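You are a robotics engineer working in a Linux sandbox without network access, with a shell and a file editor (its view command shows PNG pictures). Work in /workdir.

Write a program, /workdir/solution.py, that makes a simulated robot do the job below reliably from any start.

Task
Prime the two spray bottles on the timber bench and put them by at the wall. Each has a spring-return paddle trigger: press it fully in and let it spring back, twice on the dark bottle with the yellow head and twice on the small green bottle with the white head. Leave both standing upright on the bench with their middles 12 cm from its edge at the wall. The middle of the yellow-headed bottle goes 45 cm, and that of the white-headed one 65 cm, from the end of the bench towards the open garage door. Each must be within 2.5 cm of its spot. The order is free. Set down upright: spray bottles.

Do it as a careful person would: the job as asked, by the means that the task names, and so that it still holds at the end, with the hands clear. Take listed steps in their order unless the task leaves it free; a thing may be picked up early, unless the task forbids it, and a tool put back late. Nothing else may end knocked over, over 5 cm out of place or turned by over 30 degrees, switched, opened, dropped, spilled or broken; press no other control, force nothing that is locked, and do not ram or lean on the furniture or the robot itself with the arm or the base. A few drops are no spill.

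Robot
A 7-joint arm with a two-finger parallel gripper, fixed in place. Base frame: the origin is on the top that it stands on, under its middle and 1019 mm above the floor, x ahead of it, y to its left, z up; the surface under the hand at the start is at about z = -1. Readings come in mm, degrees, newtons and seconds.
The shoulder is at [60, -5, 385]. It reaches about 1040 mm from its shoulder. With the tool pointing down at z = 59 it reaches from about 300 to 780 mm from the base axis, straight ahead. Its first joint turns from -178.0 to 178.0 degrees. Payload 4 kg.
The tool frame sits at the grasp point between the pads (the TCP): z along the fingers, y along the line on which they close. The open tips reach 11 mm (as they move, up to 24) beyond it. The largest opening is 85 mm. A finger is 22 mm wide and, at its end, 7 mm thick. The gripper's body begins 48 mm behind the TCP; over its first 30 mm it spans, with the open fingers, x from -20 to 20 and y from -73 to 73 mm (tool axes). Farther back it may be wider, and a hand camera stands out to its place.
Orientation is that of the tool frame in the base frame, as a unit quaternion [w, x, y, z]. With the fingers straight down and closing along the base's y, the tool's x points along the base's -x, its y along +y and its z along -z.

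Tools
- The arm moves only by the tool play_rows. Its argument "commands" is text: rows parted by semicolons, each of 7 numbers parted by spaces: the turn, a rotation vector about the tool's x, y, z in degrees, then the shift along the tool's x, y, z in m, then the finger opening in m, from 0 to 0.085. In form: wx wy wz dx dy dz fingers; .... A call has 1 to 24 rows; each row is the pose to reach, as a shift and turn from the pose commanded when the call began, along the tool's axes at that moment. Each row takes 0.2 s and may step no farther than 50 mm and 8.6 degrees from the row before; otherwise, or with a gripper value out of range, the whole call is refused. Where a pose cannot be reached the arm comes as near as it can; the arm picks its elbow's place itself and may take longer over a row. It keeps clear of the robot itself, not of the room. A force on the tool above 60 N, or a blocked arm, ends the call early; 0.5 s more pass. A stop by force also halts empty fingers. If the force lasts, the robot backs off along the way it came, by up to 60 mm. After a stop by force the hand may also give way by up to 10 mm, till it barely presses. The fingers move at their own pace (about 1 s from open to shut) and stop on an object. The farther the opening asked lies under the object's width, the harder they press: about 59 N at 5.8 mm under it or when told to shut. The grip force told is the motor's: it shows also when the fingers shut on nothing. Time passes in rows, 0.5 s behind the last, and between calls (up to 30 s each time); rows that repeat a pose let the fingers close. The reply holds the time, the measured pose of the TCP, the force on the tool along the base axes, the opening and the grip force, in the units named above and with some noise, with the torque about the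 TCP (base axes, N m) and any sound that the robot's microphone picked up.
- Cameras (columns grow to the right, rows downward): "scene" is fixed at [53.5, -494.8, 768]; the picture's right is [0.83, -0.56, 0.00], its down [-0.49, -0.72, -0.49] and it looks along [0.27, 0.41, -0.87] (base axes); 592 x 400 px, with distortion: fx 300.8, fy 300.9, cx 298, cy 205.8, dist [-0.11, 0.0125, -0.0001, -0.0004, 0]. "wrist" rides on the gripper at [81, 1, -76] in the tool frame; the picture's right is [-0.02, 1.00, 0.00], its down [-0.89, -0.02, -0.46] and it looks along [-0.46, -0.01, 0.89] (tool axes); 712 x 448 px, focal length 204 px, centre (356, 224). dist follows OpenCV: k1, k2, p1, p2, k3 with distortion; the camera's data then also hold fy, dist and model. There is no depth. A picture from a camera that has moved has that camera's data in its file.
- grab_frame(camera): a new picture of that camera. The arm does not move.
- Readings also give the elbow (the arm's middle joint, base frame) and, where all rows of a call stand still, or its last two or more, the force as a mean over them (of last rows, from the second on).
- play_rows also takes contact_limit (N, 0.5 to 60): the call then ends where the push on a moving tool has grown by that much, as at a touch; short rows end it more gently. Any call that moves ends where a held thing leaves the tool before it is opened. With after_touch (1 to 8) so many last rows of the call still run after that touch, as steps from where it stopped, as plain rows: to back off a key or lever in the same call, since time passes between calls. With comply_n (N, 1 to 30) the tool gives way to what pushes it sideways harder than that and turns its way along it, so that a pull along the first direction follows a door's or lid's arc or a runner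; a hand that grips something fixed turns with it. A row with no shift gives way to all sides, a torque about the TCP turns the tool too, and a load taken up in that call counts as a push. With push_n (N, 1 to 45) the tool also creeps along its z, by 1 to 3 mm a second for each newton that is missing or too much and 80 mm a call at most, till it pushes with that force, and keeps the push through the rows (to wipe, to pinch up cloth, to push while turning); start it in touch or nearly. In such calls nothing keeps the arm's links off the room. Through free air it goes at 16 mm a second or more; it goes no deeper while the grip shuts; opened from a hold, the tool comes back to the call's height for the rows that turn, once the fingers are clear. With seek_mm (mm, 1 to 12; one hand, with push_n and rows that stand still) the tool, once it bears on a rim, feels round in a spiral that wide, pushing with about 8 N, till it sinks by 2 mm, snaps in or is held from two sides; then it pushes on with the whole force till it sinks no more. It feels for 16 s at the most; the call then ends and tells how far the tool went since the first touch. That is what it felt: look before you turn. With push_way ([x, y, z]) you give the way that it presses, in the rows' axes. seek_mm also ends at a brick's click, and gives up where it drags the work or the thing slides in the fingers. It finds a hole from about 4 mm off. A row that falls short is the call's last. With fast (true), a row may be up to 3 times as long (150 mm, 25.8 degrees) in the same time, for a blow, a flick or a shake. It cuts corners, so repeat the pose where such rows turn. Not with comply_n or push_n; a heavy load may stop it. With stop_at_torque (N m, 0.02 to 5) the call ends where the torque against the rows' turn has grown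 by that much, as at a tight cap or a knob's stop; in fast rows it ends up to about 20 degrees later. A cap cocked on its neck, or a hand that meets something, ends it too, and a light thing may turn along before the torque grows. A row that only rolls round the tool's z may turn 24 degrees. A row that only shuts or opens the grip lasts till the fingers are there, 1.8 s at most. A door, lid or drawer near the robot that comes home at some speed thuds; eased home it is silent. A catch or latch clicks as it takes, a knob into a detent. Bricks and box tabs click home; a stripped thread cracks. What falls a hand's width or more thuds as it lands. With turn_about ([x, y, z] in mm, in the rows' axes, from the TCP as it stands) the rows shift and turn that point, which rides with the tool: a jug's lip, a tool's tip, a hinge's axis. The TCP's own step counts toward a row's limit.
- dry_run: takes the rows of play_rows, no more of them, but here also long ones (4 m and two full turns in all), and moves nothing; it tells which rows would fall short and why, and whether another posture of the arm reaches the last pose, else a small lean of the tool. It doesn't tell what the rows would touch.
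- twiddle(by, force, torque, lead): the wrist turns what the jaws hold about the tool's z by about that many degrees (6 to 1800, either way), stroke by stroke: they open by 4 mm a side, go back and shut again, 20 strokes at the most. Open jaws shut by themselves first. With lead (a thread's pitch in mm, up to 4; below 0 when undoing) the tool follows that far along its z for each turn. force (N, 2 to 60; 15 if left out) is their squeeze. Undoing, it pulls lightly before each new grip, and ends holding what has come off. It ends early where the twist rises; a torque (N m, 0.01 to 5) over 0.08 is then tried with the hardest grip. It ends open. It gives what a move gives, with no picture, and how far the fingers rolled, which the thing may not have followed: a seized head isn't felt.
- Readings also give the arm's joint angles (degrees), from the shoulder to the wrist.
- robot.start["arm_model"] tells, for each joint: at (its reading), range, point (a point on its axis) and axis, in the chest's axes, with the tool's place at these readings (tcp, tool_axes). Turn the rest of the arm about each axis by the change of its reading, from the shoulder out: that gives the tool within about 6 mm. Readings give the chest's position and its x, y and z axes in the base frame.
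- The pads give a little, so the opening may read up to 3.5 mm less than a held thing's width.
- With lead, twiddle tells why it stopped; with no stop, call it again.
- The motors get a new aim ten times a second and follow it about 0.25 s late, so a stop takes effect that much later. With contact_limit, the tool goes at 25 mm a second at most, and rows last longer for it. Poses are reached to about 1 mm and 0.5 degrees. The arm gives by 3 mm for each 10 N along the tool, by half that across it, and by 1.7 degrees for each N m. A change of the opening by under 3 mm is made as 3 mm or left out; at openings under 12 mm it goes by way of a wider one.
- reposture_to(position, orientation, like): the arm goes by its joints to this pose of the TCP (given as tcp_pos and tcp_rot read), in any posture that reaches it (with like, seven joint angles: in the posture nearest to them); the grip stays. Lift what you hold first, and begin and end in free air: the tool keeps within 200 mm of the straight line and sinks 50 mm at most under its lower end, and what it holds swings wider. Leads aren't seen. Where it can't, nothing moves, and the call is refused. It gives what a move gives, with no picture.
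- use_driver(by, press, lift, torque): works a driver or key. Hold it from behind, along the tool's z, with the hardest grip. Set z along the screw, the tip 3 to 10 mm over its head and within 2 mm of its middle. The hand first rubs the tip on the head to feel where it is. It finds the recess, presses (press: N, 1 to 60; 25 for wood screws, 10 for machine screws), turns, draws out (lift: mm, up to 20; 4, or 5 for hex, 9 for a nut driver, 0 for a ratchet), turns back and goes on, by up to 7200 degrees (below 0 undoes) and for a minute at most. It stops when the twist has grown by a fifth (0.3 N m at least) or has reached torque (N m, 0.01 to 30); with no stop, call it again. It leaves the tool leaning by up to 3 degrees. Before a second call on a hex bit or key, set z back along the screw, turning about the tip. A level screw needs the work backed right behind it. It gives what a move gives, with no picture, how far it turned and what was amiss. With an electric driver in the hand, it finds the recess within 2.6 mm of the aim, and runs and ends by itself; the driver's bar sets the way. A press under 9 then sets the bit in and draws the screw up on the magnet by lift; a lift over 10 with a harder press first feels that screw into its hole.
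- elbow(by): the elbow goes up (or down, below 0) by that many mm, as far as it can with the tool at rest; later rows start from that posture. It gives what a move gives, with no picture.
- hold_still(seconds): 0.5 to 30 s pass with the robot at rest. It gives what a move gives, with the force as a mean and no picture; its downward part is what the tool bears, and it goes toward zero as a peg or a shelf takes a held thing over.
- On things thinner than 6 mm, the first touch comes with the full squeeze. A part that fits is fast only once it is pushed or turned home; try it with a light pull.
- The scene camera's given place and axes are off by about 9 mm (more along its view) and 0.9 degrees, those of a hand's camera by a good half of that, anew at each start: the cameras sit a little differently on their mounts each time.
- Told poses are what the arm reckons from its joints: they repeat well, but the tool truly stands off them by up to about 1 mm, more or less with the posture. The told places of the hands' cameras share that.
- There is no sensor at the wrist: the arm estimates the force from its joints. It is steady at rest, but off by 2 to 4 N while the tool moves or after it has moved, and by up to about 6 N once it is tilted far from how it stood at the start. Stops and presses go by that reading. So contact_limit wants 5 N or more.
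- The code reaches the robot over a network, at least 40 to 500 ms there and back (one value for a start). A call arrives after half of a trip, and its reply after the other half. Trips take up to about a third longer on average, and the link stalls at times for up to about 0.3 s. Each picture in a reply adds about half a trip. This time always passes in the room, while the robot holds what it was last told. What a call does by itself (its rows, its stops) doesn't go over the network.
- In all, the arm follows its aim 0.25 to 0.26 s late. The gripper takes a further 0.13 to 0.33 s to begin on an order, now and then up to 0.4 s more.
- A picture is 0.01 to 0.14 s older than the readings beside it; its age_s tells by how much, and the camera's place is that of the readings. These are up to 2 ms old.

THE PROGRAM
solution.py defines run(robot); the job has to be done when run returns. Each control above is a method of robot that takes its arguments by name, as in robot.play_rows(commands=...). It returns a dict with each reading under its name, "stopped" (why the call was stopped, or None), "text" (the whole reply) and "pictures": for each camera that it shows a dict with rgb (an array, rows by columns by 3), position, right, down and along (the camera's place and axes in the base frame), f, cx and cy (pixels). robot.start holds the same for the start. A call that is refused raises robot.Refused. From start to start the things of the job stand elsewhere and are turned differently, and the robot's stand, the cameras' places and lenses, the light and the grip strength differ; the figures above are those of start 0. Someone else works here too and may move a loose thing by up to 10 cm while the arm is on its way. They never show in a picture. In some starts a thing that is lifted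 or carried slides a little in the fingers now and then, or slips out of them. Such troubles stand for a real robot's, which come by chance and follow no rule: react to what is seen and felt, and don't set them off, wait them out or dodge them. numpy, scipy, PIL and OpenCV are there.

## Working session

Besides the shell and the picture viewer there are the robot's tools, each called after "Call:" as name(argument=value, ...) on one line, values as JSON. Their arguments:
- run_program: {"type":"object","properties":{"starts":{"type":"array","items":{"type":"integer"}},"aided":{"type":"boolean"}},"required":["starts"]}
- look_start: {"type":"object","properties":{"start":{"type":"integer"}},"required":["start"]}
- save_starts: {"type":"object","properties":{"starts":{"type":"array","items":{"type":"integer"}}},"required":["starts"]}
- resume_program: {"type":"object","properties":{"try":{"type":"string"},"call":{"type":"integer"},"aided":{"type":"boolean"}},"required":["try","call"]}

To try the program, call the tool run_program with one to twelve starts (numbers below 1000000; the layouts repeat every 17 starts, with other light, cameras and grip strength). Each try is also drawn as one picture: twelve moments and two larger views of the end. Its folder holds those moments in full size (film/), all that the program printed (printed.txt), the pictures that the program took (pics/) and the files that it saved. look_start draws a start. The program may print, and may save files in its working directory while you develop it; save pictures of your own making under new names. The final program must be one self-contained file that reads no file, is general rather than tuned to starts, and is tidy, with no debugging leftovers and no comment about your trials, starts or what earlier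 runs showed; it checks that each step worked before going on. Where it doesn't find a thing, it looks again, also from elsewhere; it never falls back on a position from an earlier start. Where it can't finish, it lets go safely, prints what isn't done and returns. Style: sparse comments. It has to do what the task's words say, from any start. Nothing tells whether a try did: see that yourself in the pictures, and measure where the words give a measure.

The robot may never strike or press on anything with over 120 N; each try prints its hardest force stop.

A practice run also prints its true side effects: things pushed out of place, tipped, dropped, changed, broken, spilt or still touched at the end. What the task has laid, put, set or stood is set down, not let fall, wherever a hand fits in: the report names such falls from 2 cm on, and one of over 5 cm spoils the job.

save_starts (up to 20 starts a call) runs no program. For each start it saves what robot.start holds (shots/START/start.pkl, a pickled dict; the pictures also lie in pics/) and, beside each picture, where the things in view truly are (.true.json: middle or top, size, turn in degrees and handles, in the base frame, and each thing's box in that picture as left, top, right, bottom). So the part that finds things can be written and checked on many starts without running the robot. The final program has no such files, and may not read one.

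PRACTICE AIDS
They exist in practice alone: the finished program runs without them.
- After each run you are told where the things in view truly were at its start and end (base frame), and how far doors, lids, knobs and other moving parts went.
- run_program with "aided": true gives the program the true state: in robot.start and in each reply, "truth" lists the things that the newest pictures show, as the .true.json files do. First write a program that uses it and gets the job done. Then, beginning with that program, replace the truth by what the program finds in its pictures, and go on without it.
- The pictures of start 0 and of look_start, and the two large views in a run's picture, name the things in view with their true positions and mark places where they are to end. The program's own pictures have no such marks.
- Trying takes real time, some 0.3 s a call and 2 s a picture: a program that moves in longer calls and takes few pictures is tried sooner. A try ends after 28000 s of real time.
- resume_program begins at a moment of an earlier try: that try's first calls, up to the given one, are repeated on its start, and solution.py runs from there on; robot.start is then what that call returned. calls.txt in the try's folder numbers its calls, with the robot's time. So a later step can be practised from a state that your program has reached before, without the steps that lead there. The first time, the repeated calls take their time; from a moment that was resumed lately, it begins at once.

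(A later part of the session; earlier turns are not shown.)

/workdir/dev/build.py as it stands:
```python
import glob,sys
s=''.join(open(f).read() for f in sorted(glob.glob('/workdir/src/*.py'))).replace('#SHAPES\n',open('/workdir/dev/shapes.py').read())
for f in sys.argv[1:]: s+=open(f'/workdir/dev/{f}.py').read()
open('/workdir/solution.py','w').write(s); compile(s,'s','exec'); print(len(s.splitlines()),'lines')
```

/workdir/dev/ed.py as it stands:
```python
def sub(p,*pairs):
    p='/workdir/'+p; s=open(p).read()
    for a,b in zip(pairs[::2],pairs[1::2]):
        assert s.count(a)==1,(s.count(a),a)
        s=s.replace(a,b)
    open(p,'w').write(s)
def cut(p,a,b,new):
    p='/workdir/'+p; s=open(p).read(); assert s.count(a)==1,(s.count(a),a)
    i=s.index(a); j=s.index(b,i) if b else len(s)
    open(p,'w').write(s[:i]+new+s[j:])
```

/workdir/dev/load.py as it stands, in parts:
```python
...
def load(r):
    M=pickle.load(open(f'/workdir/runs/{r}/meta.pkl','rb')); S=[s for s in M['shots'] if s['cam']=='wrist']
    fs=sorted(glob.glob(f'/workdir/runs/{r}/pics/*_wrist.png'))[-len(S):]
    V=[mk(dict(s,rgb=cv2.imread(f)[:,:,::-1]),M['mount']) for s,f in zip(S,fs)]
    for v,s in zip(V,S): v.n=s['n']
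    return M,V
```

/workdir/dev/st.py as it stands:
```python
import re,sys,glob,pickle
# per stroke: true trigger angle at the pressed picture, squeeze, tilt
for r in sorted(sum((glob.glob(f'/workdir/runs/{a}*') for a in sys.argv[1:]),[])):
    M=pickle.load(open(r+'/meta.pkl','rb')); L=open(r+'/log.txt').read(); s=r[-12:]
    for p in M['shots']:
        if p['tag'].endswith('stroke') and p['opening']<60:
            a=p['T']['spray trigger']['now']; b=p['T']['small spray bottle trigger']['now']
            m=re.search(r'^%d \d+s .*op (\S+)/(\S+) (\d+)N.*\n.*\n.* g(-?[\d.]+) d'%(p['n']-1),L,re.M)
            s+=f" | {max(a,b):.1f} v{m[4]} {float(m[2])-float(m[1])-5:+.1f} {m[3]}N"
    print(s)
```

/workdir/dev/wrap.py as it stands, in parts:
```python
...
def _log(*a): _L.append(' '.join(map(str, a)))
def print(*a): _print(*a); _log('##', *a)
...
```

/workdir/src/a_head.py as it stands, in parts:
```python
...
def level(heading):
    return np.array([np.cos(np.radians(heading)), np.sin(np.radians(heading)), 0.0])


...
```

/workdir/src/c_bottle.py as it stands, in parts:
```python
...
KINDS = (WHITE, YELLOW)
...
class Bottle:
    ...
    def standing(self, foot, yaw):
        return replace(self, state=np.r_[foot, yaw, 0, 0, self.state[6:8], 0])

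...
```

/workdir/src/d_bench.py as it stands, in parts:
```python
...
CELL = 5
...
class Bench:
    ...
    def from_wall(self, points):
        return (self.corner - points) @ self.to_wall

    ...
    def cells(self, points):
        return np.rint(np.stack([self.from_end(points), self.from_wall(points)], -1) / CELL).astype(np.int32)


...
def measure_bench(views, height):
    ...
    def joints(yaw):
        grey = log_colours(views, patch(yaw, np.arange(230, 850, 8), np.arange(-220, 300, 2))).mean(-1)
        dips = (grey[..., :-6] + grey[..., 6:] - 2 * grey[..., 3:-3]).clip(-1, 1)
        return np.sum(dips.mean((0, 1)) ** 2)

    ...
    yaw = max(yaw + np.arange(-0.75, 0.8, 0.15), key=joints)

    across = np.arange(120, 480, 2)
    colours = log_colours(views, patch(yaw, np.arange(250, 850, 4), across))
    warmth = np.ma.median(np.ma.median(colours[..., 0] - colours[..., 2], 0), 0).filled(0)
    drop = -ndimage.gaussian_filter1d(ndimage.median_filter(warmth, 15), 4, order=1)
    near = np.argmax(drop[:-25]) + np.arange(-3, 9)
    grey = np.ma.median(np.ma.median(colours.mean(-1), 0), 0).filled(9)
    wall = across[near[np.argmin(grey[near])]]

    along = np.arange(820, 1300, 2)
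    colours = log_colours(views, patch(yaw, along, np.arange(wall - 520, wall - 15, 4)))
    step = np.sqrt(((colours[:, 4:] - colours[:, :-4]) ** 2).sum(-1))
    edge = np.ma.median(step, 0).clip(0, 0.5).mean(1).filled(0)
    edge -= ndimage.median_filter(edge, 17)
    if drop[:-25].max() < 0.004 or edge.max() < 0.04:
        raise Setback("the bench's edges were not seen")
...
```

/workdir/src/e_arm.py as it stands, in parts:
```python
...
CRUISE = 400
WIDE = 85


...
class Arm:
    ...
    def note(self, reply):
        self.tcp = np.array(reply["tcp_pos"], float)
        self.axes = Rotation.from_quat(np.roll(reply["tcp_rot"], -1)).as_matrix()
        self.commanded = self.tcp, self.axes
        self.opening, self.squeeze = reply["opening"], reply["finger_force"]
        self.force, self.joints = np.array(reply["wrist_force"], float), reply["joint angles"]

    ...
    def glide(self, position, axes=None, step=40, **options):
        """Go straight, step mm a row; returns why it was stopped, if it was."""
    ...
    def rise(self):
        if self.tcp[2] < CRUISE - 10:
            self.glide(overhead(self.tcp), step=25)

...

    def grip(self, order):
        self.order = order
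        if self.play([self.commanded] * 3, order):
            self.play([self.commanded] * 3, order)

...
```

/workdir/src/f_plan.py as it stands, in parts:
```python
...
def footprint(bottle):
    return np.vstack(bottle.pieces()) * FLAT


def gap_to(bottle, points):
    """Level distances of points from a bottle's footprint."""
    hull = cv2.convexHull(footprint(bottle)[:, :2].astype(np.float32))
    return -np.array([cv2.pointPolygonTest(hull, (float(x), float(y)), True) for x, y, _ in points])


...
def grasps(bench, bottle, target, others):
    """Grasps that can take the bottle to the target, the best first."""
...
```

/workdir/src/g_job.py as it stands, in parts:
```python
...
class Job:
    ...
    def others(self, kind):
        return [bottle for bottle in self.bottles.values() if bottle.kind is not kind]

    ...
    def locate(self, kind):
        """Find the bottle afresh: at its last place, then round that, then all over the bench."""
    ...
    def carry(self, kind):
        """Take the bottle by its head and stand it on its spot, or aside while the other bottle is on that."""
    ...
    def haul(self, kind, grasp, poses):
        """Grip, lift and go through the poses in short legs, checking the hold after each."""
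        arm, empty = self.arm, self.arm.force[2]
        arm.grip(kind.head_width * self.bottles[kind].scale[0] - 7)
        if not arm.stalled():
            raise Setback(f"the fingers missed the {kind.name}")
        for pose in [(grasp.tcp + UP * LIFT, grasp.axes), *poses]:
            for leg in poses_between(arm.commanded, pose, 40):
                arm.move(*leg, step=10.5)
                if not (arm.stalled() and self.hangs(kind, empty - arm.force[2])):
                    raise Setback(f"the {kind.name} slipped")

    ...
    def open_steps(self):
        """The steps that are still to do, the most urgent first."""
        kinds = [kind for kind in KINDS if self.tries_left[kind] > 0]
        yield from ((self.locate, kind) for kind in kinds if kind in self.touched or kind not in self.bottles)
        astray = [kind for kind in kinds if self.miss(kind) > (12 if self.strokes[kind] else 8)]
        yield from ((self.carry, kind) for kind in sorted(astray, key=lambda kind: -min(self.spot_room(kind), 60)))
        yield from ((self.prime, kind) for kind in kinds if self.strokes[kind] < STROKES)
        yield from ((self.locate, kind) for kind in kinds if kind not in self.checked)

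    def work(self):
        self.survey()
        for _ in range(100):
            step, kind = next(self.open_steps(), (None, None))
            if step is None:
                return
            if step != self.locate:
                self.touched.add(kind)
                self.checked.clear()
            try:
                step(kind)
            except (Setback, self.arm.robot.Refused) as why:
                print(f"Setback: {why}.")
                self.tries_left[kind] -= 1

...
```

```bash
cd /workdir && python3 - <<'E'
exec(open('dev/ed.py').read())
sub('src/e_arm.py','''    def grip(self, order):''','''    def unflip(self):
        """A flat grasp can bend the wrist through to its other side, where it would run into its limits."""
        if self.joints[5] < 0:
            self.rise()
            self.glide(FREE_AIR)
            with suppress(self.robot.Refused):
                self.note(self.robot.reposture_to(position=FREE_AIR.tolist(), orientation=[0, 1, 0, 0],
                                                  like=[0, 25, 0, 80, 0, 75, 0]))

    def grip(self, order):''','WIDE = 85\n','FREE_AIR = np.array([580.0, -60.0, 430.0])\nWIDE = 85\n')
sub('src/g_job.py','''            try:
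                step(kind)''','''            try:
                self.arm.unflip()
                step(kind)''','pose, 40):','pose, 31):','(12 if self.strokes[kind] else 8)','(11 if self.strokes[kind] else 8)')
sub('src/d_bench.py','wall = across[near[np.argmin(grey[near])]]','wall = across[near[np.argmin(grey[near])]] + 2.5  # the darkest line lies just short of the edge')
E
python3 dev/build.py wrap
cat > dev/mv.py <<'E'
import pickle,glob,sys,numpy as np
for r in sorted(sum((glob.glob(f'/workdir/runs/{a}*') for a in sys.argv[1:]),[])):
    try: M=pickle.load(open(r+'/meta.pkl','rb'))
    except Exception: continue
    S=M['shots']; last={}
    for i,s in enumerate(S):
        for n,t in s['T'].items():
            if 'centre' not in t or 'trigger' in n: continue
            c=np.array(t['centre'])
            if n in last and np.linalg.norm(c-last[n])>6 and ('bottle' not in n or min(np.linalg.norm((x['p']-c)[:2]) for x in S[max(0,i-1):i+1])>110 or i<10): print(r[-12:],i,s['tag'],n,last[n],c)
            last[n]=c
print(sorted(last))
E
python3 dev/mv.py 016 017 020 021
```

```text
1155 lines
/016_start10 26 expect/confirm spring clamp [995. 328.   4.] [1026.  144.    4.]
/016_start10 33 locate/confirm spring clamp [1026.  144.    4.] [1008.  197.    4.]
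/016_start12 18 expect/confirm spring clamp [1026.  145.    6.] [1050.  -40.    6.]
/016_start12 20 locate/confirm spring clamp [1050.  -40.    6.] [1027.  284.    6.]
/016_start12 31 expect/confirm spring clamp [1027.  284.    6.] [1048.   94.    6.]
/016_start12 38 locate/confirm spring clamp [1048.   94.    6.] [1026.  145.    6.]
/016_start14 5 survey/tour spring clamp [976. -24.   5.] [965. 124.   5.]
/016_start14 18 expect/confirm spring clamp [965. 124.   5.] [944. 181.   5.]
/016_start14 19 expect/confirm spring clamp [944. 181.   5.] [965. 124.   5.]
/016_start14 20 expect/confirm spring clamp [965. 124.   5.] [976. -24.   5.]
/016_start14 21 locate/confirm spring clamp [976. -24.   5.] [944. 181.   5.]
/016_start14 32 expect/confirm spring clamp [944. 181.   5.] [930. 300.   5.]
/016_start14 33 expect/confirm spring clamp [930. 300.   5.] [965. 124.   5.]
/016_start15 5 survey/tour spring clamp [962. -52.   8.] [956. 146.   8.]
/016_start15 13 expect/confirm spring clamp [956. 146.   8.] [982.  82.   8.]
/016_start15 14 expect/confirm spring clamp [982.  82.   8.] [962. -52.   8.]
/016_start15 15 locate/confirm spring clamp [962. -52.   8.] [956. 146.   8.]
/016_start15 18 expect/confirm spring clamp [956. 146.   8.] [982.  82.   8.]
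/016_start15 19 expect/confirm spring clamp [982.  82.   8.] [962. -52.   8.]
/016_start15 20 locate/confirm spring clamp [962. -52.   8.] [964. 264.   8.]
/016_start15 31 expect/confirm spring clamp [964. 264.   8.] [962. -52.   8.]
/016_start15 32 expect/confirm spring clamp [962. -52.   8.] [982.  82.   8.]
/016_start15 38 locate/confirm spring clamp [982.  82.   8.] [962. -52.   8.]
/016_start16 23 expect/confirm spring clamp [981. 184.  10.] [980. 313.  10.]
/016_start16 37 expect/confirm spring clamp [980. 313.  10.] [1010.  125.   10.]
s/016_start3 16 locate/confirm spring clamp [1011.  178.    3.] [978. 358.   3.]
s/016_start3 29 expect/confirm spring clamp [978. 358.   3.] [1011.  178.    3.]
s/016_start6 5 survey/tour spring clamp [943. -99.   4.] [963.  81.   4.]
s/016_start6 12 expect/confirm spring clamp [963.  81.   4.] [973.  29.   4.]
s/016_start6 13 expect/confirm spring clamp [973.  29.   4.] [943. -99.   4.]
s/016_start6 15 locate/confirm spring clamp [943. -99.   4.] [963.  81.   4.]
s/016_start6 26 expect/confirm spring clamp [963.  81.   4.] [965. 208.   4.]
s/016_start6 27 expect/confirm spring clamp [965. 208.   4.] [973.  29.   4.]
s/016_start6 33 locate/confirm spring clamp [973.  29.   4.] [965. 208.   4.]
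s/016_start7 5 survey/tour spring clamp [939. -17.   7.] [950. 117.   7.]
s/016_start7 13 expect/confirm spring clamp [950. 117.   7.] [929. 319.   7.]
s/016_start7 27 expect/confirm spring clamp [929. 319.   7.] [950. 117.   7.]
s/016_start7 32 expect/confirm spring clamp [950. 117.   7.] [929. 319.   7.]
s/016_start7 33 locate/confirm spring clamp [929. 319.   7.] [950. 117.   7.]
s/016_start9 13 expect/confirm spring clamp [1022.  143.    9.] [988. 334.   9.]
s/016_start9 27 expect/confirm spring clamp [988. 334.   9.] [1005.    8.    9.]
s/016_start9 28 expect/confirm spring clamp [1005.    8.    9.] [1022.  143.    9.]
s/016_start9 33 locate/confirm spring clamp [1022.  143.    9.] [988. 334.   9.]
017_start101 14 expect/confirm spring clamp [981. 185.  10.] [980. 313.  10.]
017_start101 16 locate/confirm spring clamp [980. 313.  10.] [981. 185.  10.]
017_start101 18 expect/confirm spring clamp [981. 185.  10.] [980. 313.  10.]
017_start101 23 expect/confirm spring clamp [980. 313.  10.] [981. 185.  10.]
017_start101 24 expect/confirm spring clamp [981. 185.  10.] [1010.  125.   10.]
017_start101 25 locate/confirm spring clamp [1010.  125.   10.] [980. 313.  10.]
017_start101 36 expect/confirm spring clamp [980. 313.  10.] [1010.  125.   10.]
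017_start101 43 locate/confirm spring clamp [1010.  125.   10.] [980. 313.  10.]
017_start102 13 expect/confirm spring clamp [1000. -118.   10.] [1006.   26.   10.]
017_start102 14 expect/confirm spring clamp [1006.   26.   10.] [1000. -118.   10.]
017_start102 15 locate/confirm spring clamp [1000. -118.   10.] [1006.   26.   10.]
017_start102 24 locate/confirm spring clamp [1006.   26.   10.] [987. 198.  10.]
017_start102 36 expect/confirm spring clamp [987. 198.  10.] [1006.   26.   10.]
017_start102 42 locate/confirm spring clamp [1006.   26.   10.] [987. 198.  10.]
017_start103 14 expect/confirm spring clamp [1014.  -62.    8.] [1026.  263.    8.]
017_start103 26 expect/confirm spring clamp [1026.  263.    8.] [1014.  -62.    8.]
017_start103 27 expect/confirm spring clamp [1014.  -62.    8.] [1042.   77.    8.]
017_start103 31 locate/confirm spring clamp [1042.   77.    8.] [1023.  142.    8.]
017_start103 34 expect/confirm spring clamp [1023.  142.    8.] [1026.  263.    8.]
017_start103 35 expect/confirm spring clamp [1026.  263.    8.] [1042.   77.    8.]
017_start103 37 expect/confirm spring clamp [1042.   77.    8.] [1026.  263.    8.]
017_start103 38 locate/confirm spring clamp [1026.  263.    8.] [1023.  142.    8.]
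017_start103 43 locate/confirm spring clamp [1023.  142.    8.] [1026.  263.    8.]
017_start104 15 locate/confirm spring clamp [1014.  256.    5.] [1032.   73.    5.]
017_start104 19 expect/confirm spring clamp [1032.   73.    5.] [1027.  -65.    5.]
017_start104 20 locate/confirm spring clamp [1027.  -65.    5.] [1032.   73.    5.]
017_start104 24 expect/confirm spring clamp [1032.   73.    5.] [1027.  -65.    5.]
017_start104 25 locate/confirm spring clamp [1027.  -65.    5.] [1032.   73.    5.]
017_start104 27 expect/confirm spring clamp [1032.   73.    5.] [1014.  256.    5.]
017_start104 28 expect/confirm spring clamp [1014.  256.    5.] [1032.   73.    5.]
017_start104 29 locate/confirm spring clamp [1032.   73.    5.] [1017.  126.    5.]
017_start104 33 expect/confirm spring clamp [1017.  126.    5.] [1032.   73.    5.]
017_start104 49 expect/confirm spring clamp [1032.   73.    5.] [1027.  -65.    5.]
017_start104 50 expect/confirm spring clamp [1027.  -65.    5.] [1032.   73.    5.]
017_start104 56 locate/confirm spring clamp [1032.   73.    5.] [1027.  -65.    5.]
/017_start14 5 survey/tour spring clamp [976. -24.   5.] [965. 124.   5.]
/017_start14 12 expect/confirm spring clamp [965. 124.   5.] [944. 181.   5.]
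/017_start14 13 expect/confirm spring clamp [944. 181.   5.] [965. 124.   5.]
/017_start14 14 expect/confirm spring clamp [965. 124.   5.] [976. -24.   5.]
/017_start14 15 locate/confirm spring clamp [976. -24.   5.] [944. 181.   5.]
/017_start14 26 expect/confirm spring clamp [944. 181.   5.] [930. 300.   5.]
/017_start14 27 expect/confirm spring clamp [930. 300.   5.] [965. 124.   5.]
/017_start16 13 expect/confirm spring clamp [981. 184.  10.] [980. 313.  10.]
/017_start16 15 locate/confirm spring clamp [980. 313.  10.] [1016.  -14.   10.]
/017_start16 19 locate/confirm spring clamp [1016.  -14.   10.] [1010.  125.   10.]
/017_start16 30 expect/confirm spring clamp [1010.  125.   10.] [980. 313.  10.]
/017_start16 31 expect/confirm spring clamp [980. 313.  10.] [1010.  125.   10.]
/017_start16 37 locate/confirm spring clamp [1010.  125.   10.] [980. 313.  10.]
020_start101 20 expect/confirm spring clamp [981. 185.  10.] [980. 313.  10.]
020_start101 23 haul/hangs spring clamp [980. 313.  10.] [1016.  -13.   10.]
020_start101 25 haul/hangs spring clamp [1016.  -13.   10.] [1010.  125.   10.]
020_start101 27 haul/hangs spring clamp [1010.  125.   10.] [980. 313.  10.]
020_start101 39 expect/confirm spring clamp [980. 313.  10.] [1010.  125.   10.]
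020_start101 46 locate/confirm spring clamp [1010.  125.   10.] [980. 313.  10.]
020_start104 25 haul/hangs spring clamp [1014.  256.    5.] [1027.  -65.    5.]
020_start104 28 haul/hangs spring clamp [1027.  -65.    5.] [1032.   73.    5.]
020_start104 29 haul/hangs spring clamp [1032.   73.    5.] [1017.  126.    5.]
020_start104 30 locate/confirm spring clamp [1017.  126.    5.] [1032.   73.    5.]
020_start104 41 expect/confirm spring clamp [1032.   73.    5.] [1027.  -65.    5.]
020_start104 42 expect/confirm spring clamp [1027.  -65.    5.] [1032.   73.    5.]
020_start104 48 locate/confirm spring clamp [1032.   73.    5.] [1027.  -65.    5.]
020_start105 25 haul/hangs spring clamp [1011.  178.    3.] [1009.   52.    3.]
020_start105 26 haul/hangs spring clamp [1009.   52.    3.] [1011.  178.    3.]
020_start105 27 haul/hangs spring clamp [1011.  178.    3.] [978. 357.   3.]
020_start105 40 expect/confirm spring clamp [978. 357.   3.] [1011.  178.    3.]
020_start106 20 expect/confirm spring clamp [957. 126.   8.] [969. -83.   8.]
020_start106 24 haul/hangs spring clamp [969. -83.   8.] [986.  67.   8.]
020_start106 26 haul/hangs spring clamp [986.  67.   8.] [959. 249.   8.]
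020_start106 39 expect/confirm spring clamp [959. 249.   8.] [986.  67.   8.]
020_start107 25 haul/hangs spring clamp [1021. -132.    6.] [1039.   -3.    6.]
020_start107 27 haul/hangs spring clamp [1039.   -3.    6.] [1039.  190.    6.]
020_start107 39 expect/confirm spring clamp [1039.  190.    6.] [1039.   -3.    6.]
020_start108 5 survey/tour spring clamp [943. -99.   4.] [963.  81.   4.]
020_start108 19 expect/confirm spring clamp [963.  81.   4.] [973.  29.   4.]
020_start108 20 expect/confirm spring clamp [973.  29.   4.] [943. -99.   4.]
020_start108 25 haul/hangs spring clamp [943. -99.   4.] [973.  29.   4.]
020_start108 27 haul/hangs spring clamp [973.  29.   4.] [963.  81.   4.]
020_start108 39 expect/confirm spring clamp [963.  81.   4.] [965. 208.   4.]
020_start108 40 expect/confirm spring clamp [965. 208.   4.] [973.  29.   4.]
020_start109 5 survey/tour spring clamp [939. -17.   7.] [950. 117.   7.]
020_start109 29 expect/confirm spring clamp [950. 117.   7.] [929. 319.   7.]
020_start109 32 haul/hangs spring clamp [929. 319.   7.] [939. -17.   7.]
020_start109 33 haul/hangs spring clamp [939. -17.   7.] [929. 319.   7.]
020_start109 35 haul/hangs spring clamp [929. 319.   7.] [919. 183.   7.]
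020_start109 36 locate/confirm spring clamp [919. 183.   7.] [929. 319.   7.]
020_start110 20 expect/confirm spring clamp [1012.  -70.    9.] [1023.  242.    9.]
020_start110 24 haul/hangs spring clamp [1023.  242.    9.] [1012.  -70.    9.]
020_start110 27 haul/hangs spring clamp [1012.  -70.    9.] [1029.   70.    9.]
020_start110 28 haul/hangs spring clamp [1029.   70.    9.] [1023.  242.    9.]
020_start110 41 expect/confirm spring clamp [1023.  242.    9.] [1029.   70.    9.]
020_start110 47 locate/confirm spring clamp [1029.   70.    9.] [1009.  123.    9.]
021_start109 5 survey/tour spring clamp [939. -17.   7.] [950. 117.   7.]
021_start109 13 expect/confirm spring clamp [950. 117.   7.] [929. 319.   7.]
021_start109 27 expect/confirm spring clamp [929. 319.   7.] [939. -17.   7.]
021_start109 28 expect/confirm spring clamp [939. -17.   7.] [950. 117.   7.]
021_start109 34 locate/confirm spring clamp [950. 117.   7.] [939. -17.   7.]
021_start111 21 expect/confirm spring clamp [1022.  143.    9.] [988. 334.   9.]
021_start111 35 expect/confirm spring clamp [988. 334.   9.] [1005.    8.    9.]
021_start111 36 expect/confirm spring clamp [1005.    8.    9.] [1022.  143.    9.]
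021_start111 41 locate/confirm spring clamp [1022.  143.    9.] [988. 334.   9.]
021_start112 28 expect/confirm spring clamp [995. 328.   4.] [1008.  197.    4.]
021_start112 29 expect/confirm spring clamp [1008.  197.    4.] [995. 328.   4.]
021_start113 12 expect/confirm spring clamp [987. -67.   2.] [972. 260.   2.]
021_start113 13 expect/confirm spring clamp [972. 260.   2.] [987. -67.   2.]
021_start113 17 haul/hangs spring clamp [987. -67.   2.] [999.  76.   2.]
021_start113 19 haul/hangs spring clamp [999.  76.   2.] [976. 130.   2.]
021_start113 31 expect/confirm spring clamp [976. 130.   2.] [987. -67.   2.]
021_start113 32 expect/confirm spring clamp [987. -67.   2.] [999.  76.   2.]
021_start113 38 locate/confirm spring clamp [999.  76.   2.] [972. 260.   2.]
021_start114 23 expect/confirm spring clamp [1026.  144.    6.] [1050.  -40.    6.]
021_start114 27 haul/hangs spring clamp [1050.  -40.    6.] [1048.   93.    6.]
021_start114 28 haul/hangs spring clamp [1048.   93.    6.] [1027.  284.    6.]
021_start114 40 expect/confirm spring clamp [1027.  284.    6.] [1048.   93.    6.]
021_start115 12 expect/confirm spring clamp [973. 150.   5.] [981. 281.   5.]
021_start115 13 expect/confirm spring clamp [981. 281.   5.] [987.  92.   5.]
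021_start115 20 haul/hangs spring clamp [987.  92.   5.] [981. 281.   5.]
021_start115 21 haul/hangs spring clamp [981. 281.   5.] [973. 150.   5.]
021_start115 22 locate/confirm spring clamp [973. 150.   5.] [981. 281.   5.]
021_start115 35 expect/confirm spring clamp [981. 281.   5.] [987.  92.   5.]
021_start115 40 locate/confirm spring clamp [987.  92.   5.] [970. -43.   5.]
021_start116 5 survey/tour spring clamp [976. -24.   5.] [965. 124.   5.]
021_start116 16 expect/confirm spring clamp [965. 124.   5.] [944. 181.   5.]
021_start116 17 expect/confirm spring clamp [944. 181.   5.] [965. 124.   5.]
021_start116 18 expect/confirm spring clamp [965. 124.   5.] [976. -24.   5.]
021_start116 21 haul/hangs spring clamp [976. -24.   5.] [965. 124.   5.]
021_start116 24 haul/hangs spring clamp [965. 124.   5.] [930. 300.   5.]
021_start116 37 expect/confirm spring clamp [930. 300.   5.] [965. 124.   5.]
021_start116 43 locate/confirm spring clamp [965. 124.   5.] [930. 300.   5.]
021_start117 5 survey/tour spring clamp [962. -53.   8.] [956. 145.   8.]
021_start117 13 expect/confirm spring clamp [956. 145.   8.] [982.  82.   8.]
021_start117 14 expect/confirm spring clamp [982.  82.   8.] [962. -53.   8.]
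021_start117 15 locate/confirm spring clamp [962. -53.   8.] [964. 264.   8.]
021_start117 26 expect/confirm spring clamp [964. 264.   8.] [956. 145.   8.]
021_start117 27 expect/confirm spring clamp [956. 145.   8.] [964. 264.   8.]
021_start117 33 locate/confirm spring clamp [964. 264.   8.] [956. 145.   8.]
['insulating tape', 'orbital sander', 'sander pad', 'sander switch', 'small spray bottle', 'spring clamp', 'weed spray bottle']
```

```bash
cd /workdir && sed -i "s/or 'trigger' in n: continue/or 'trigger' in n or 'clamp' in n: continue/" dev/mv.py && cat > dev/x3.py <<'E'
_survey, _target = Job.survey, Job.target
def _shuffled(job):
    _survey(job); saved = dict(job.bottles); rng = np.random.default_rng(int(abs(job.arm.mount[0]) * 1e6))
    free = ndimage.distance_transform_edt(~job.taken) * CELL
    for kind in KINDS:
        b = job.bottles[kind]
        for _ in range(300):
            t = b.standing(b.foot + level(rng.uniform(0, 360)) * rng.uniform(35, 100), b.yaw + rng.uniform(-30, 30))
            f = footprint(t); c = job.bench.cells(f).clip(0, np.array(free.shape) - 1)
            if job.bench.from_wall(f).min() > 15 and free[tuple(c.T)].min() > 12 and gap_to(job.others(kind)[0], f).min() > 25 and grasps(job.bench, b, t, job.others(kind)): break
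        Job.target = lambda s, k: t
        try: job.arm.unflip(); job.carry(kind)
        except Setback as e: _print('hook', e)
        job.arm.unflip(); job.locate(kind); _print('moved', (job.bottles[kind].state - b.state)[[0, 1, 3]].round())
    Job.target = _target; job.bottles = saved; job.checked.clear(); job.arm.order = WIDE; _log('## SHUFFLED')
Job.survey = _shuffled
E
python3 dev/build.py wrap x3
```

```text
1171 lines
```

Call:
run_program(starts=[115,118,119,120,123,129], aided=true)

```text
start 115: the program ran to its end; ended at 337 s after 212 calls; force stops 0; side effects: none; picture: runs/022_start115/film.png
truly, at the start (base frame, mm): spray trigger middle [743.0, 285.0, 217.0], turned to -0.0 degrees (shut 0.0, open 24.0); small spray bottle trigger middle [365.0, 149.0, 181.0], turned to -0.0 degrees (shut 0.0, open 20.0); weed spray bottle middle [774.0, 284.0, 133.0], turned -3.0 degrees; timber bench top top [375.0, 60.0, -7.0], turned 0.0 degrees; small spray bottle middle [396.0, 149.0, 111.0], turned 0.0 degrees; sander switch middle [649.0, -128.0, 113.0], slid to 0.0 (shut 0.0, open 12.0); orbital sander middle [710.0, -87.0, 71.0], turned -8.0 degrees; sander pad middle [662.0, -80.0, 0.0], turned to 0.0 degrees (shut 0.0, open 360.0)
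truly, at the end (base frame, mm): spray trigger middle [578.0, 216.0, 217.0], turned to -0.0 degrees (shut 0.0, open 24.0); small spray bottle trigger middle [381.0, 218.0, 181.0], turned to -0.0 degrees (shut 0.0, open 20.0); weed spray bottle middle [610.0, 219.0, 133.0], turned 5.0 degrees; timber bench top top [375.0, 60.0, -7.0], turned 0.0 degrees; small spray bottle middle [412.0, 225.0, 111.0], turned 11.0 degrees
truly, parts that move: spray trigger turns from 0 (shut) to 24 (open) degrees: -0 at the start, -0 to 24 on the way, -0 at the end; small spray bottle trigger turns from 0 (shut) to 20 (open) degrees: -0 at the start, -0 to 20 on the way, -0 at the end; sander switch slides from 0 (shut) to 12 (open) mm: 0 at the start, 0 to 0 on the way, 0 at the end; sander pad turns from 0 (shut) to 360 (open) degrees: 0 at the start, 0 to 0 on the way, 0 at the end
moved [ 37. -45.  24.]
hook the yellow-headed bottle slipped
moved [-11. -23.  30.]
Setback: the white-headed bottle is not where it was last seen.
Setback: the yellow-headed bottle is not where it was last seen.
Setback: the yellow-headed bottle slipped.
Done: the white-headed bottle had 2 of 2 strokes and stands 8 mm from its spot.
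Done: the yellow-headed bottle had 2 of 2 strokes and stands 7 mm from its spot.
calls 205 pics 68 cpu 18

start 118: the program ran to its end; ended at 319 s after 196 calls; force stops 0; side effects: none; picture: runs/022_start118/film.png
truly, at the start (base frame, mm): spray trigger middle [741.0, 125.0, 213.0], turned to -0.0 degrees (shut 0.0, open 24.0); small spray bottle trigger middle [488.0, -19.0, 179.0], turned to -0.0 degrees (shut 0.0, open 20.0); weed spray bottle middle [771.0, 116.0, 132.0], turned -16.0 degrees; timber bench top top [407.0, 48.0, -3.0], turned 5.0 degrees; small spray bottle middle [519.0, -17.0, 111.0], turned 5.0 degrees; sander switch middle [696.0, -116.0, 117.0], slid to 0.0 (shut 0.0, open 12.0); orbital sander middle [753.0, -70.0, 75.0], turned -3.0 degrees; sander pad middle [705.0, -67.0, 4.0], turned to 0.0 degrees (shut 0.0, open 360.0)
truly, at the end (base frame, mm): spray trigger middle [603.0, 232.0, 213.0], turned to -0.0 degrees (shut 0.0, open 24.0); small spray bottle trigger middle [407.0, 205.0, 179.0], turned to -0.0 degrees (shut 0.0, open 20.0); weed spray bottle middle [635.0, 230.0, 132.0], turned -5.0 degrees; timber bench top top [407.0, 48.0, -3.0], turned 5.0 degrees; small spray bottle middle [437.0, 210.0, 111.0], turned 9.0 degrees
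truly, parts that move: spray trigger turns from 0 (shut) to 24 (open) degrees: -0 at the start, -0 to 24 on the way, -0 at the end; small spray bottle trigger turns from 0 (shut) to 20 (open) degrees: -0 at the start, -0 to 20 on the way, -0 at the end; sander switch slides from 0 (shut) to 12 (open) mm: 0 at the start, 0 to 0 on the way, 0 at the end; sander pad turns from 0 (shut) to 360 (open) degrees: 0 at the start, 0 to 0 on the way, 0 at the end
moved [ 4. 54.  4.]
moved [-36. -23.  12.]
Setback: the white-headed bottle is not where it was last seen.
Setback: the yellow-headed bottle is not where it was last seen.
Done: the white-headed bottle had 2 of 2 strokes and stands 4 mm from its spot.
Done: the yellow-headed bottle had 2 of 2 strokes and stands 3 mm from its spot.
calls 190 pics 62 cpu 18

start 119: the program ran to its end; ended at 299 s after 188 calls; force stops 0; side effects: none; picture: runs/022_start119/film.png
truly, at the start (base frame, mm): spray trigger middle [725.0, 151.0, 212.0], turned to -0.0 degrees (shut 0.0, open 24.0); small spray bottle trigger middle [464.0, 101.0, 189.0], turned to -0.0 degrees (shut 0.0, open 20.0); weed spray bottle middle [754.0, 136.0, 132.0], turned -28.0 degrees; timber bench top top [389.0, -13.0, -1.0], turned 1.0 degrees; small spray bottle middle [495.0, 101.0, 118.0], turned 1.0 degrees; sander switch middle [664.0, -198.0, 119.0], slid to 0.0 (shut 0.0, open 12.0); orbital sander middle [725.0, -157.0, 77.0], turned -8.0 degrees; sander pad middle [677.0, -150.0, 5.0], turned to 0.0 degrees (shut 0.0, open 360.0)
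truly, at the end (base frame, mm): spray trigger middle [593.0, 157.0, 212.0], turned to -0.0 degrees (shut 0.0, open 24.0); small spray bottle trigger middle [396.0, 142.0, 189.0], turned to -0.0 degrees (shut 0.0, open 20.0); weed spray bottle middle [624.0, 149.0, 132.0], turned -14.0 degrees; timber bench top top [389.0, -13.0, -1.0], turned 1.0 degrees; small spray bottle middle [427.0, 145.0, 118.0], turned 5.0 degrees
truly, parts that move: spray trigger turns from 0 (shut) to 24 (open) degrees: -0 at the start, -0 to 24 on the way, -0 at the end; small spray bottle trigger turns from 0 (shut) to 20 (open) degrees: -0 at the start, -0 to 20 on the way, -0 at the end; sander switch slides from 0 (shut) to 12 (open) mm: 0 at the start, 0 to 0 on the way, 0 at the end; sander pad turns from 0 (shut) to 360 (open) degrees: 0 at the start, 0 to 0 on the way, 0 at the end
hook the white-headed bottle slipped
moved [  5. -11.   4.]
moved [ 95. -33.   2.]
Setback: the white-headed bottle is not where it was last seen.
Setback: the yellow-headed bottle is not where it was last seen.
Done: the white-headed bottle had 2 of 2 strokes and stands 2 mm from its spot.
Done: the yellow-headed bottle had 2 of 2 strokes and stands 3 mm from its spot.
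calls 182 pics 57 cpu 17

start 120: the program ran to its end; ended at 312 s after 186 calls; force stops 0; side effects: none; picture: runs/022_start120/film.png
truly, at the start (base frame, mm): spray trigger middle [689.0, 107.0, 205.0], turned to -0.0 degrees (shut 0.0, open 24.0); small spray bottle trigger middle [508.0, 68.0, 191.0], turned to -0.0 degrees (shut 0.0, open 20.0); weed spray bottle middle [719.0, 98.0, 127.0], turned -17.0 degrees; timber bench top top [424.0, 52.0, -4.0], turned -1.0 degrees; small spray bottle middle [539.0, 68.0, 118.0], turned -1.0 degrees; sander switch middle [696.0, -139.0, 116.0], slid to 0.0 (shut 0.0, open 12.0); orbital sander middle [757.0, -98.0, 74.0], turned -9.0 degrees; sander pad middle [710.0, -91.0, 3.0], turned to 0.0 degrees (shut 0.0, open 360.0)
truly, at the end (base frame, mm): spray trigger middle [636.0, 217.0, 205.0], turned to -0.0 degrees (shut 0.0, open 24.0); small spray bottle trigger middle [434.0, 211.0, 191.0], turned to -0.0 degrees (shut 0.0, open 20.0); weed spray bottle middle [667.0, 209.0, 127.0], turned -15.0 degrees; timber bench top top [424.0, 52.0, -4.0], turned -1.0 degrees; small spray bottle middle [465.0, 208.0, 118.0], turned -7.0 degrees
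truly, parts that move: spray trigger turns from 0 (shut) to 24 (open) degrees: -0 at the start, -0 to 24 on the way, -0 at the end; small spray bottle trigger turns from 0 (shut) to 20 (open) degrees: -0 at the start, -0 to 20 on the way, -0 at the end; sander switch slides from 0 (shut) to 12 (open) mm: 0 at the start, 0 to 0 on the way, 0 at the end; sander pad turns from 0 (shut) to 360 (open) degrees: 0 at the start, 0 to 0 on the way, 0 at the end
moved [24. 96. -8.]
moved [ 16. -38.   2.]
Setback: the white-headed bottle is not where it was last seen.
Setback: the yellow-headed bottle is not where it was last seen.
Done: the white-headed bottle had 2 of 2 strokes and stands 1 mm from its spot.
Done: the yellow-headed bottle had 2 of 2 strokes and stands 2 mm from its spot.
calls 180 pics 54 cpu 17

start 123: the program ran to its end; ended at 334 s after 188 calls; force stops 0; side effects: none; picture: runs/022_start123/film.png
truly, at the start (base frame, mm): spray trigger middle [683.0, 126.0, 206.0], turned to -0.0 degrees (shut 0.0, open 24.0); small spray bottle trigger middle [524.0, 41.0, 176.0], turned to -0.0 degrees (shut 0.0, open 20.0); weed spray bottle middle [712.0, 112.0, 127.0], turned -26.0 degrees; timber bench top top [368.0, 33.0, -4.0], turned 0.0 degrees; small spray bottle middle [557.0, 41.0, 108.0], turned 0.0 degrees; sander switch middle [642.0, -154.0, 116.0], slid to 0.0 (shut 0.0, open 12.0); orbital sander middle [703.0, -113.0, 74.0], turned -8.0 degrees; sander pad middle [655.0, -107.0, 2.0], turned to 0.0 degrees (shut 0.0, open 360.0)
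truly, at the end (base frame, mm): spray trigger middle [574.0, 200.0, 206.0], turned to -0.0 degrees (shut 0.0, open 24.0); small spray bottle trigger middle [373.0, 196.0, 176.0], turned to -0.0 degrees (shut 0.0, open 20.0); weed spray bottle middle [606.0, 192.0, 127.0], turned -13.0 degrees; timber bench top top [368.0, 33.0, -4.0], turned 0.0 degrees; small spray bottle middle [406.0, 192.0, 108.0], turned -7.0 degrees
truly, parts that move: spray trigger turns from 0 (shut) to 24 (open) degrees: -0 at the start, -0 to 24 on the way, -0 at the end; small spray bottle trigger turns from 0 (shut) to 20 (open) degrees: -0 at the start, -0 to 20 on the way, -0 at the end; sander switch slides from 0 (shut) to 12 (open) mm: 0 at the start, 0 to 0 on the way, 0 at the end; sander pad turns from 0 (shut) to 360 (open) degrees: 0 at the start, 0 to 0 on the way, 0 at the end
moved [ -4. -60.  -9.]
moved [24. 67.  7.]
Setback: the white-headed bottle is not where it was last seen.
Setback: the yellow-headed bottle is not where it was last seen.
Done: the white-headed bottle had 2 of 2 strokes and stands 5 mm from its spot.
Done: the yellow-headed bottle had 2 of 2 strokes and stands 5 mm from its spot.
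calls 182 pics 53 cpu 17

start 129: the program ran to its end; ended at 266 s after 198 calls; force stops 0; side effects: none; picture: runs/022_start129/film.png
truly, at the start (base frame, mm): spray trigger middle [688.0, 148.0, 202.0], turned to -0.0 degrees (shut 0.0, open 24.0); small spray bottle trigger middle [558.0, 39.0, 186.0], turned to -0.0 degrees (shut 0.0, open 20.0); weed spray bottle middle [720.0, 139.0, 123.0], turned -16.0 degrees; timber bench top top [414.0, 51.0, -8.0], turned 6.0 degrees; small spray bottle middle [589.0, 42.0, 113.0], turned 6.0 degrees; sander switch middle [705.0, -109.0, 112.0], slid to 0.0 (shut 0.0, open 12.0); orbital sander middle [762.0, -63.0, 70.0], turned -2.0 degrees; sander pad middle [713.0, -61.0, -1.0], turned to 0.0 degrees (shut 0.0, open 360.0)
truly, at the end (base frame, mm): spray trigger middle [601.0, 237.0, 202.0], turned to -0.0 degrees (shut 0.0, open 24.0); small spray bottle trigger middle [413.0, 213.0, 186.0], turned to -0.0 degrees (shut 0.0, open 20.0); weed spray bottle middle [634.0, 233.0, 123.0], turned -8.0 degrees; timber bench top top [414.0, 51.0, -8.0], turned 6.0 degrees; small spray bottle middle [444.0, 210.0, 113.0], turned -5.0 degrees
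truly, parts that move: spray trigger turns from 0 (shut) to 24 (open) degrees: -0 at the start, -0 to 24 on the way, -0 at the end; small spray bottle trigger turns from 0 (shut) to 20 (open) degrees: -0 at the start, -0 to 20 on the way, -0 at the end; sander switch slides from 0 (shut) to 12 (open) mm: 0 at the start, 0 to 0 on the way, 0 at the end; sander pad turns from 0 (shut) to 360 (open) degrees: 0 at the start, 0 to 0 on the way, 0 at the end
moved [  6.  72. -13.]
moved [-45.  68. -11.]
Setback: the white-headed bottle is not where it was last seen.
Setback: the yellow-headed bottle is not where it was last seen.
Done: the white-headed bottle had 2 of 2 strokes and stands 4 mm from its spot.
Done: the yellow-headed bottle had 2 of 2 strokes and stands 5 mm from its spot.
calls 192 pics 66 cpu 19
```

```bash
cd /workdir && python3 dev/sum.py 022; python3 dev/st.py 022; grep -c reposture runs/022*/calls.txt; grep -E "^[0-9]+ [0-9]+s (work|work/_shuffled)? ?\[" runs/022_start115/log.txt | cut -c1-110; grep -h "prime/stroke \[" runs/022_start{115,129}/log.txt | grep -E "op (3|4|85)" | sed -E 's/ q \[[^]]*\] ely -?[0-9]+//; s/ +/ /g; s/prime\/stroke//' | cut -c1-160
```

```text
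022_start115 B(0,-1,2,0.0) [-8  5] [-10  -1] tilt1 sup0.00 err[ 37  43   2 178] q357 [ 77  81 100] ely188 25N carries7 setb3
022_start118 B(-5,0,2,-0.3) [-2 -1] [-3  3] tilt1 sup0.02 err[40 64  2 13] q357 [36 82 93] ely142 76N carries6 setb2
022_start119 B(-4,-1,1,-0.5) [-6 -2] [-9  0] tilt1 sup0.00 err[96 31  1  2] q357 [29 83 94] ely131 41N carries6 setb2
022_start120 B(-2,-4,2,0.5) [-5 -4] [-4 -1] tilt1 sup0.00 err[24 98  1  7] q357 [94 94 96] ely152 43N carries6 setb2
022_start123 B(-1,-2,2,0.0) [-7 -1] [-7 -1] tilt1 sup0.00 err[23 70  2 18] q357 [44 85 99] ely153 51N carries6 setb2
022_start129 B(-0,-3,2,-0.3) [ 1 -5] [-8 -1] tilt2 sup0.00 err[56 87  2 17] q357 [54 93 96] ely168 73N carries6 setb2
022_start115 | 20.0 v18.7 -0.9 19N | 20.0 v18.6 -0.5 19N | 24.0 v27.3 +0.0 17N | 24.0 v27.2 +0.4 23N
022_start118 | 20.0 v18.3 +1.3 75N | 20.0 v17.9 +1.3 76N | 24.0 v26.4 +0.2 47N | 24.0 v26.2 +0.2 58N
022_start119 | 20.0 v19.6 +0.9 33N | 20.0 v19.5 +0.3 25N | 23.9 v2.4 -0.1 34N | 23.8 v2.4 +0.2 26N
022_start120 | 20.0 v19.1 +0.1 31N | 20.0 v19.0 +0.1 25N | 24.0 v25.4 -0.6 25N | 24.0 v25.3 -0.6 25N
022_start123 | 20.0 v17.4 +0.4 39N | 20.0 v17.2 +0.4 41N | 24.0 v25.1 +0.4 32N | 24.0 v25.1 +0.4 43N
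022_start129 | 20.0 v19.7 +0.5 44N | 20.0 v19.6 +0.5 45N | 24.0 v2.4 -0.1 50N | 24.0 v6.6 -0.1 44N
runs/022_start115/calls.txt:0
runs/022_start118/calls.txt:0
runs/022_start119/calls.txt:0
runs/022_start120/calls.txt:0
runs/022_start123/calls.txt:0
runs/022_start129/calls.txt:0
150 245s  [411 214 157] F [0.2 2.9 1.4] op 85.0/85.2 0N s[416 218 111] y8 t0 z-7 g-0 w[618 217 133] y8 t0 z-7 g-0 
153 252s  [420 214 157] F [-1.5 3.2 1.2] op 43.9/48.0 19N s[415 218 112] y11 t1 z-6 g20 w[618 217 133] y8 t0 z-7 g-0 
157 261s  [412 215 156] F [0.3 3.4 0.5] op 85.0/85.2 0N s[415 222 111] y10 t0 z-7 g-0 w[618 217 133] y8 t0 z-7 g-0 
159 263s  [411 218 157] F [-0.5 3. 0.8] op 85.0/85.2 0N s[415 222 111] y10 t0 z-7 g-0 w[618 217 133] y8 t0 z-7 g-0 
162 270s  [420 217 156] F [-0.5 2.9 1.6] op 43.9/48.4 19N s[415 222 111] y11 t1 z-7 g20 w[618 217 133] y8 t0 z-7 g-0 
166 278s  [411 218 157] F [0.9 3. 0.7] op 85.0/85.2 0N s[412 225 111] y11 t0 z-7 g-0 w[618 217 133] y8 t0 z-7 g-0 
181 296s  [610 210 192] F [ 1. 2.6 -0.2] op 85.0/85.2 0N s[412 225 111] y11 t0 z-7 g-0 w[618 217 133] y8 t0 z-7 g-0 
184 303s  [621 209 191] F [0.2 3. 0.9] op 36.2/41.2 17N s[412 225 111] y11 t0 z-7 g-0 w[615 220 134] y6 t1 z-7 g24 
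188 311s  [610 211 193] F [0.4 2.5 0.7] op 85.0/85.2 0N s[412 225 111] y11 t0 z-7 g-0 w[612 218 133] y7 t0 z-7 g-0 
190 312s  [605 212 192] F [1. 1.3 1.5] op 85.0/85.2 0N s[412 225 111] y11 t0 z-7 g-0 w[611 219 133] y7 t0 z-7 g-0 
193 319s  [614 210 194] F [-1.3 2.5 2.2] op 36.2/41.6 23N s[412 225 111] y11 t0 z-7 g-0 w[611 220 133] y6 t0 z-7 g24 
197 327s  [604 212 192] F [0. 2.4 1.1] op 85.0/85.2 0N s[412 225 111] y11 t0 z-7 g-0 w[610 219 133] y5 t0 z-7 g-0 
137 184s  [437 209 161] F [1.8 0.9 2.6] op 85.0/85.2 0N s[442 212 113] y-6 t0 z-8 g-0 w[637 231 123] y-6 t0 z-8 g-0 
140 190s  [445 206 163] F [-0.5 0.1 5.3] op 42.0/47.5 44N s[442 212 113] y-7 t0 z-8 g20 w[637 231 123] y-6 t0 z-8 g-0 
144 198s  [438 210 162] F [0. 0.5 3.4] op 85.0/85.2 0N s[444 211 113] y-7 t0 z-8 g-0 w[637 231 123] y-6 t0 z-8 g-0 
146 199s  [439 208 161] F [0.7 0. 2.9] op 85.0/85.2 0N s[444 211 113] y-7 t0 z-8 g-0 w[637 231 123] y-6 t0 z-8 g-0 
149 206s  [446 205 163] F [0.3 0.8 5.9] op 42.0/47.5 45N s[443 211 114] y-7 t0 z-8 g20 w[637 231 123] y-6 t0 z-8 g-0 
153 214s  [439 209 162] F [ 1.9 -0.1 3.9] op 85.0/85.2 0N s[444 210 113] y-5 t0 z-8 g-0 w[637 231 123] y-6 t0 z-8 g-0 
168 229s  [628 228 179] F [ 0.4 -0.5 3.4] op 85.0/85.2 0N s[444 210 113] y-5 t0 z-8 g-0 w[637 231 123] y-6 t0 z-8 g-0 
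171 234s  [636 224 180] F [-2.3 -0.8 7.2] op 40.7/45.6 50N s[444 210 113] y-5 t0 z-8 g-0 w[635 233 124] y-7 t2 z-8 g24 
175 242s  [628 228 179] F [1.3 1.1 3.6] op 85.0/85.2 0N s[444 210 113] y-5 t0 z-8 g-0 w[638 232 123] y-8 t0 z-8 g-0 
177 243s  [629 230 180] F [0.3 0.4 3.9] op 85.0/85.2 0N s[444 210 113] y-5 t0 z-8 g-0 w[638 232 123] y-8 t0 z-8 g-0 
180 249s  [637 226 180] F [-4.5 0.3 7.9] op 40.7/45.6 44N s[444 210 113] y-5 t0 z-8 g-0 w[636 233 124] y-8 t1 z-8 g24 
184 256s  [629 230 180] F [1. 1. 2.4] op 85.0/85.2 0N s[444 210 113] y-5 t0 z-8 g-0 w[635 232 123] y-8 t0 z-8 g-0 
```

```bash
cd /workdir && cat > dev/st2.py <<'E'
import re,sys,glob,numpy as np
R={}
for r in sorted(sum((glob.glob(f'/workdir/runs/{a}*') for a in sys.argv[1:]),[])):
    L=open(r+'/log.txt').read()
    for m in re.finditer(r'pic \d+ (prime/stroke|expect/confirm) .*\n((?: +fit .*\n){3,4})',L):
        F=[(float(s.split()[0]),float(g),k) for k,g,s in re.findall(r'fit (\w) .* g(-?[\d.]+) d .* sup (\S+)',m[2])][-3:]
        s,g,k=max(F); sw=20 if k=='s' else 24; pressed=m[1]=='prime/stroke'
        wrong=max([a for a,b,_ in F if (b/sw<0.5)==pressed],default=0)
        R.setdefault((k,pressed),[]).append((g/sw,s,s-wrong))
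for k,v in R.items(): v=np.array(v); print(k,len(v),v.min(0).round(2),v.mean(0).round(2),v.max(0).round(2))
E
python3 dev/st2.py 016 017 02
```

```text
('s', True) 74 [0.83 0.99 0.99] [0.93 1.   1.  ] [1.02 1.   1.  ]
('s', False) 74 [-0.    0.97  0.97] [0.02 0.99 0.99] [0.04 1.   1.  ]
('w', True) 72 [-1.04   nan   nan] [0.99  nan  nan] [1.14  nan  nan]
('w', False) 71 [0.01 1.   1.  ] [0.03 1.   1.  ] [0.05 1.   1.  ]
```

```bash
cd /workdir && sed -i 's/F=\[(float(s.split()\[0\]),/F=[(np.nan_to_num(float(s.split()[0])),/' dev/st2.py && python3 dev/st2.py 016 017 02; grep -h -A3 "pic [0-9]* prime/stroke" runs/022_start129/log.txt runs/020_start105/log.txt | grep "fit w" | sed -E 's/ +/ /g' | cut -c1-120
```

```text
('s', True) 74 [0.83 0.99 0.99] [0.93 1.   1.  ] [1.02 1.   1.  ]
('s', False) 74 [-0.    0.97  0.97] [0.02 0.99 0.99] [0.04 1.   1.  ]
('w', True) 72 [1.01 0.96 0.  ] [1.06 1.   0.89] [1.14 1.   1.  ]
('w', False) 71 [0.01 1.   1.  ] [0.03 1.   1.  ] [0.05 1.   1.  ]
 fit w [640.1 229.7 -8. -7. -0.9 1.4] 0.982 0.973 g2.4 d [1.3 2. 0.2] sup 0.87 err [ 0.1 -0.6 -0.6 0. 0.1 0.2]
 fit w [639.7 229.9 -7.9 -7.7 -0.9 1.5] 0.982 0.973 g25.1 d [1.6 2. 0.3] sup 1.00 err [ 0.1 -0.3 -0.5 -0.7 0.1 0.2]
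 fit w [639.7 229.9 -7.9 -7.6 -0.9 1.5] 0.982 0.973 g25.2 d [1.6 2. 0.3] sup 1.00 err [ 0.1 -0.4 -0.5 -0.6 0.1 0.2]
 fit w [641.6 231.8 -7.6 -8.2 -0.5 1.1] 0.982 0.973 g6.6 d [0.5 0.3 0.2] sup 0.85 err [-0.1 0.7 -0.2 -0.2 0.1 0.2]
 fit w [641.3 231.9 -7.6 -8.7 -0.4 1.2] 0.982 0.973 g24.7 d [0.7 0.3 0.2] sup 1.00 err [-0.1 0.8 -0.1 -0.7 0.1 0.2]
 fit w [641.3 231.9 -7.6 -8.6 -0.5 1.2] 0.982 0.973 g24.7 d [0.7 0.3 0.2] sup 1.00 err [-0.1 0.8 -0.1 -0.6 0.1 0.2]
 fit w [633.6 261.1 -10.6 -7.5 -0.9 0. ] 0.975 1.040 g26.3 d [-0.4 1.6 0.4] sup 1.00 err [-0.4 -1.7 -1.2 -2.5 0.5 0.7]
 fit w [633.5 261.2 -10.7 -7.4 -0.8 0.1] 0.975 1.040 g26.4 d [-0.4 1.4 0.4] sup 1.00 err [-0.4 -1.9 -1.2 -2.4 0.5 0.7]
 fit w [633.5 261.4 -10.7 -7.3 -0.7 0.1] 0.975 1.040 g26.5 d [-0.3 1. 0.3] sup 1.00 err [-0.5 -2. -1.3 -2.3 0.5 0.7]
 fit w [633.7 262. -10.6 -8.1 -1. 0.2] 0.975 1.040 g-25.0 d [0.2 2.2 0.2] sup nan err [ 0.1 -0.5 -1.2 -3.1 0.5 0.7]
 fit w [633.5 262.1 -10.4 -9. -1. 0.2] 0.975 1.040 g26.3 d [0.3 2.3 0.4] sup 1.00 err [ 0.1 -0.2 -1. -4. 0.5 0.7]
 fit w [633.5 262. -10.4 -8.9 -1. 0.2] 0.975 1.040 g26.3 d [0.3 2.4 0.4] sup 1.00 err [ 0.1 -0.2 -1. -3.9 0.5 0.7]
```

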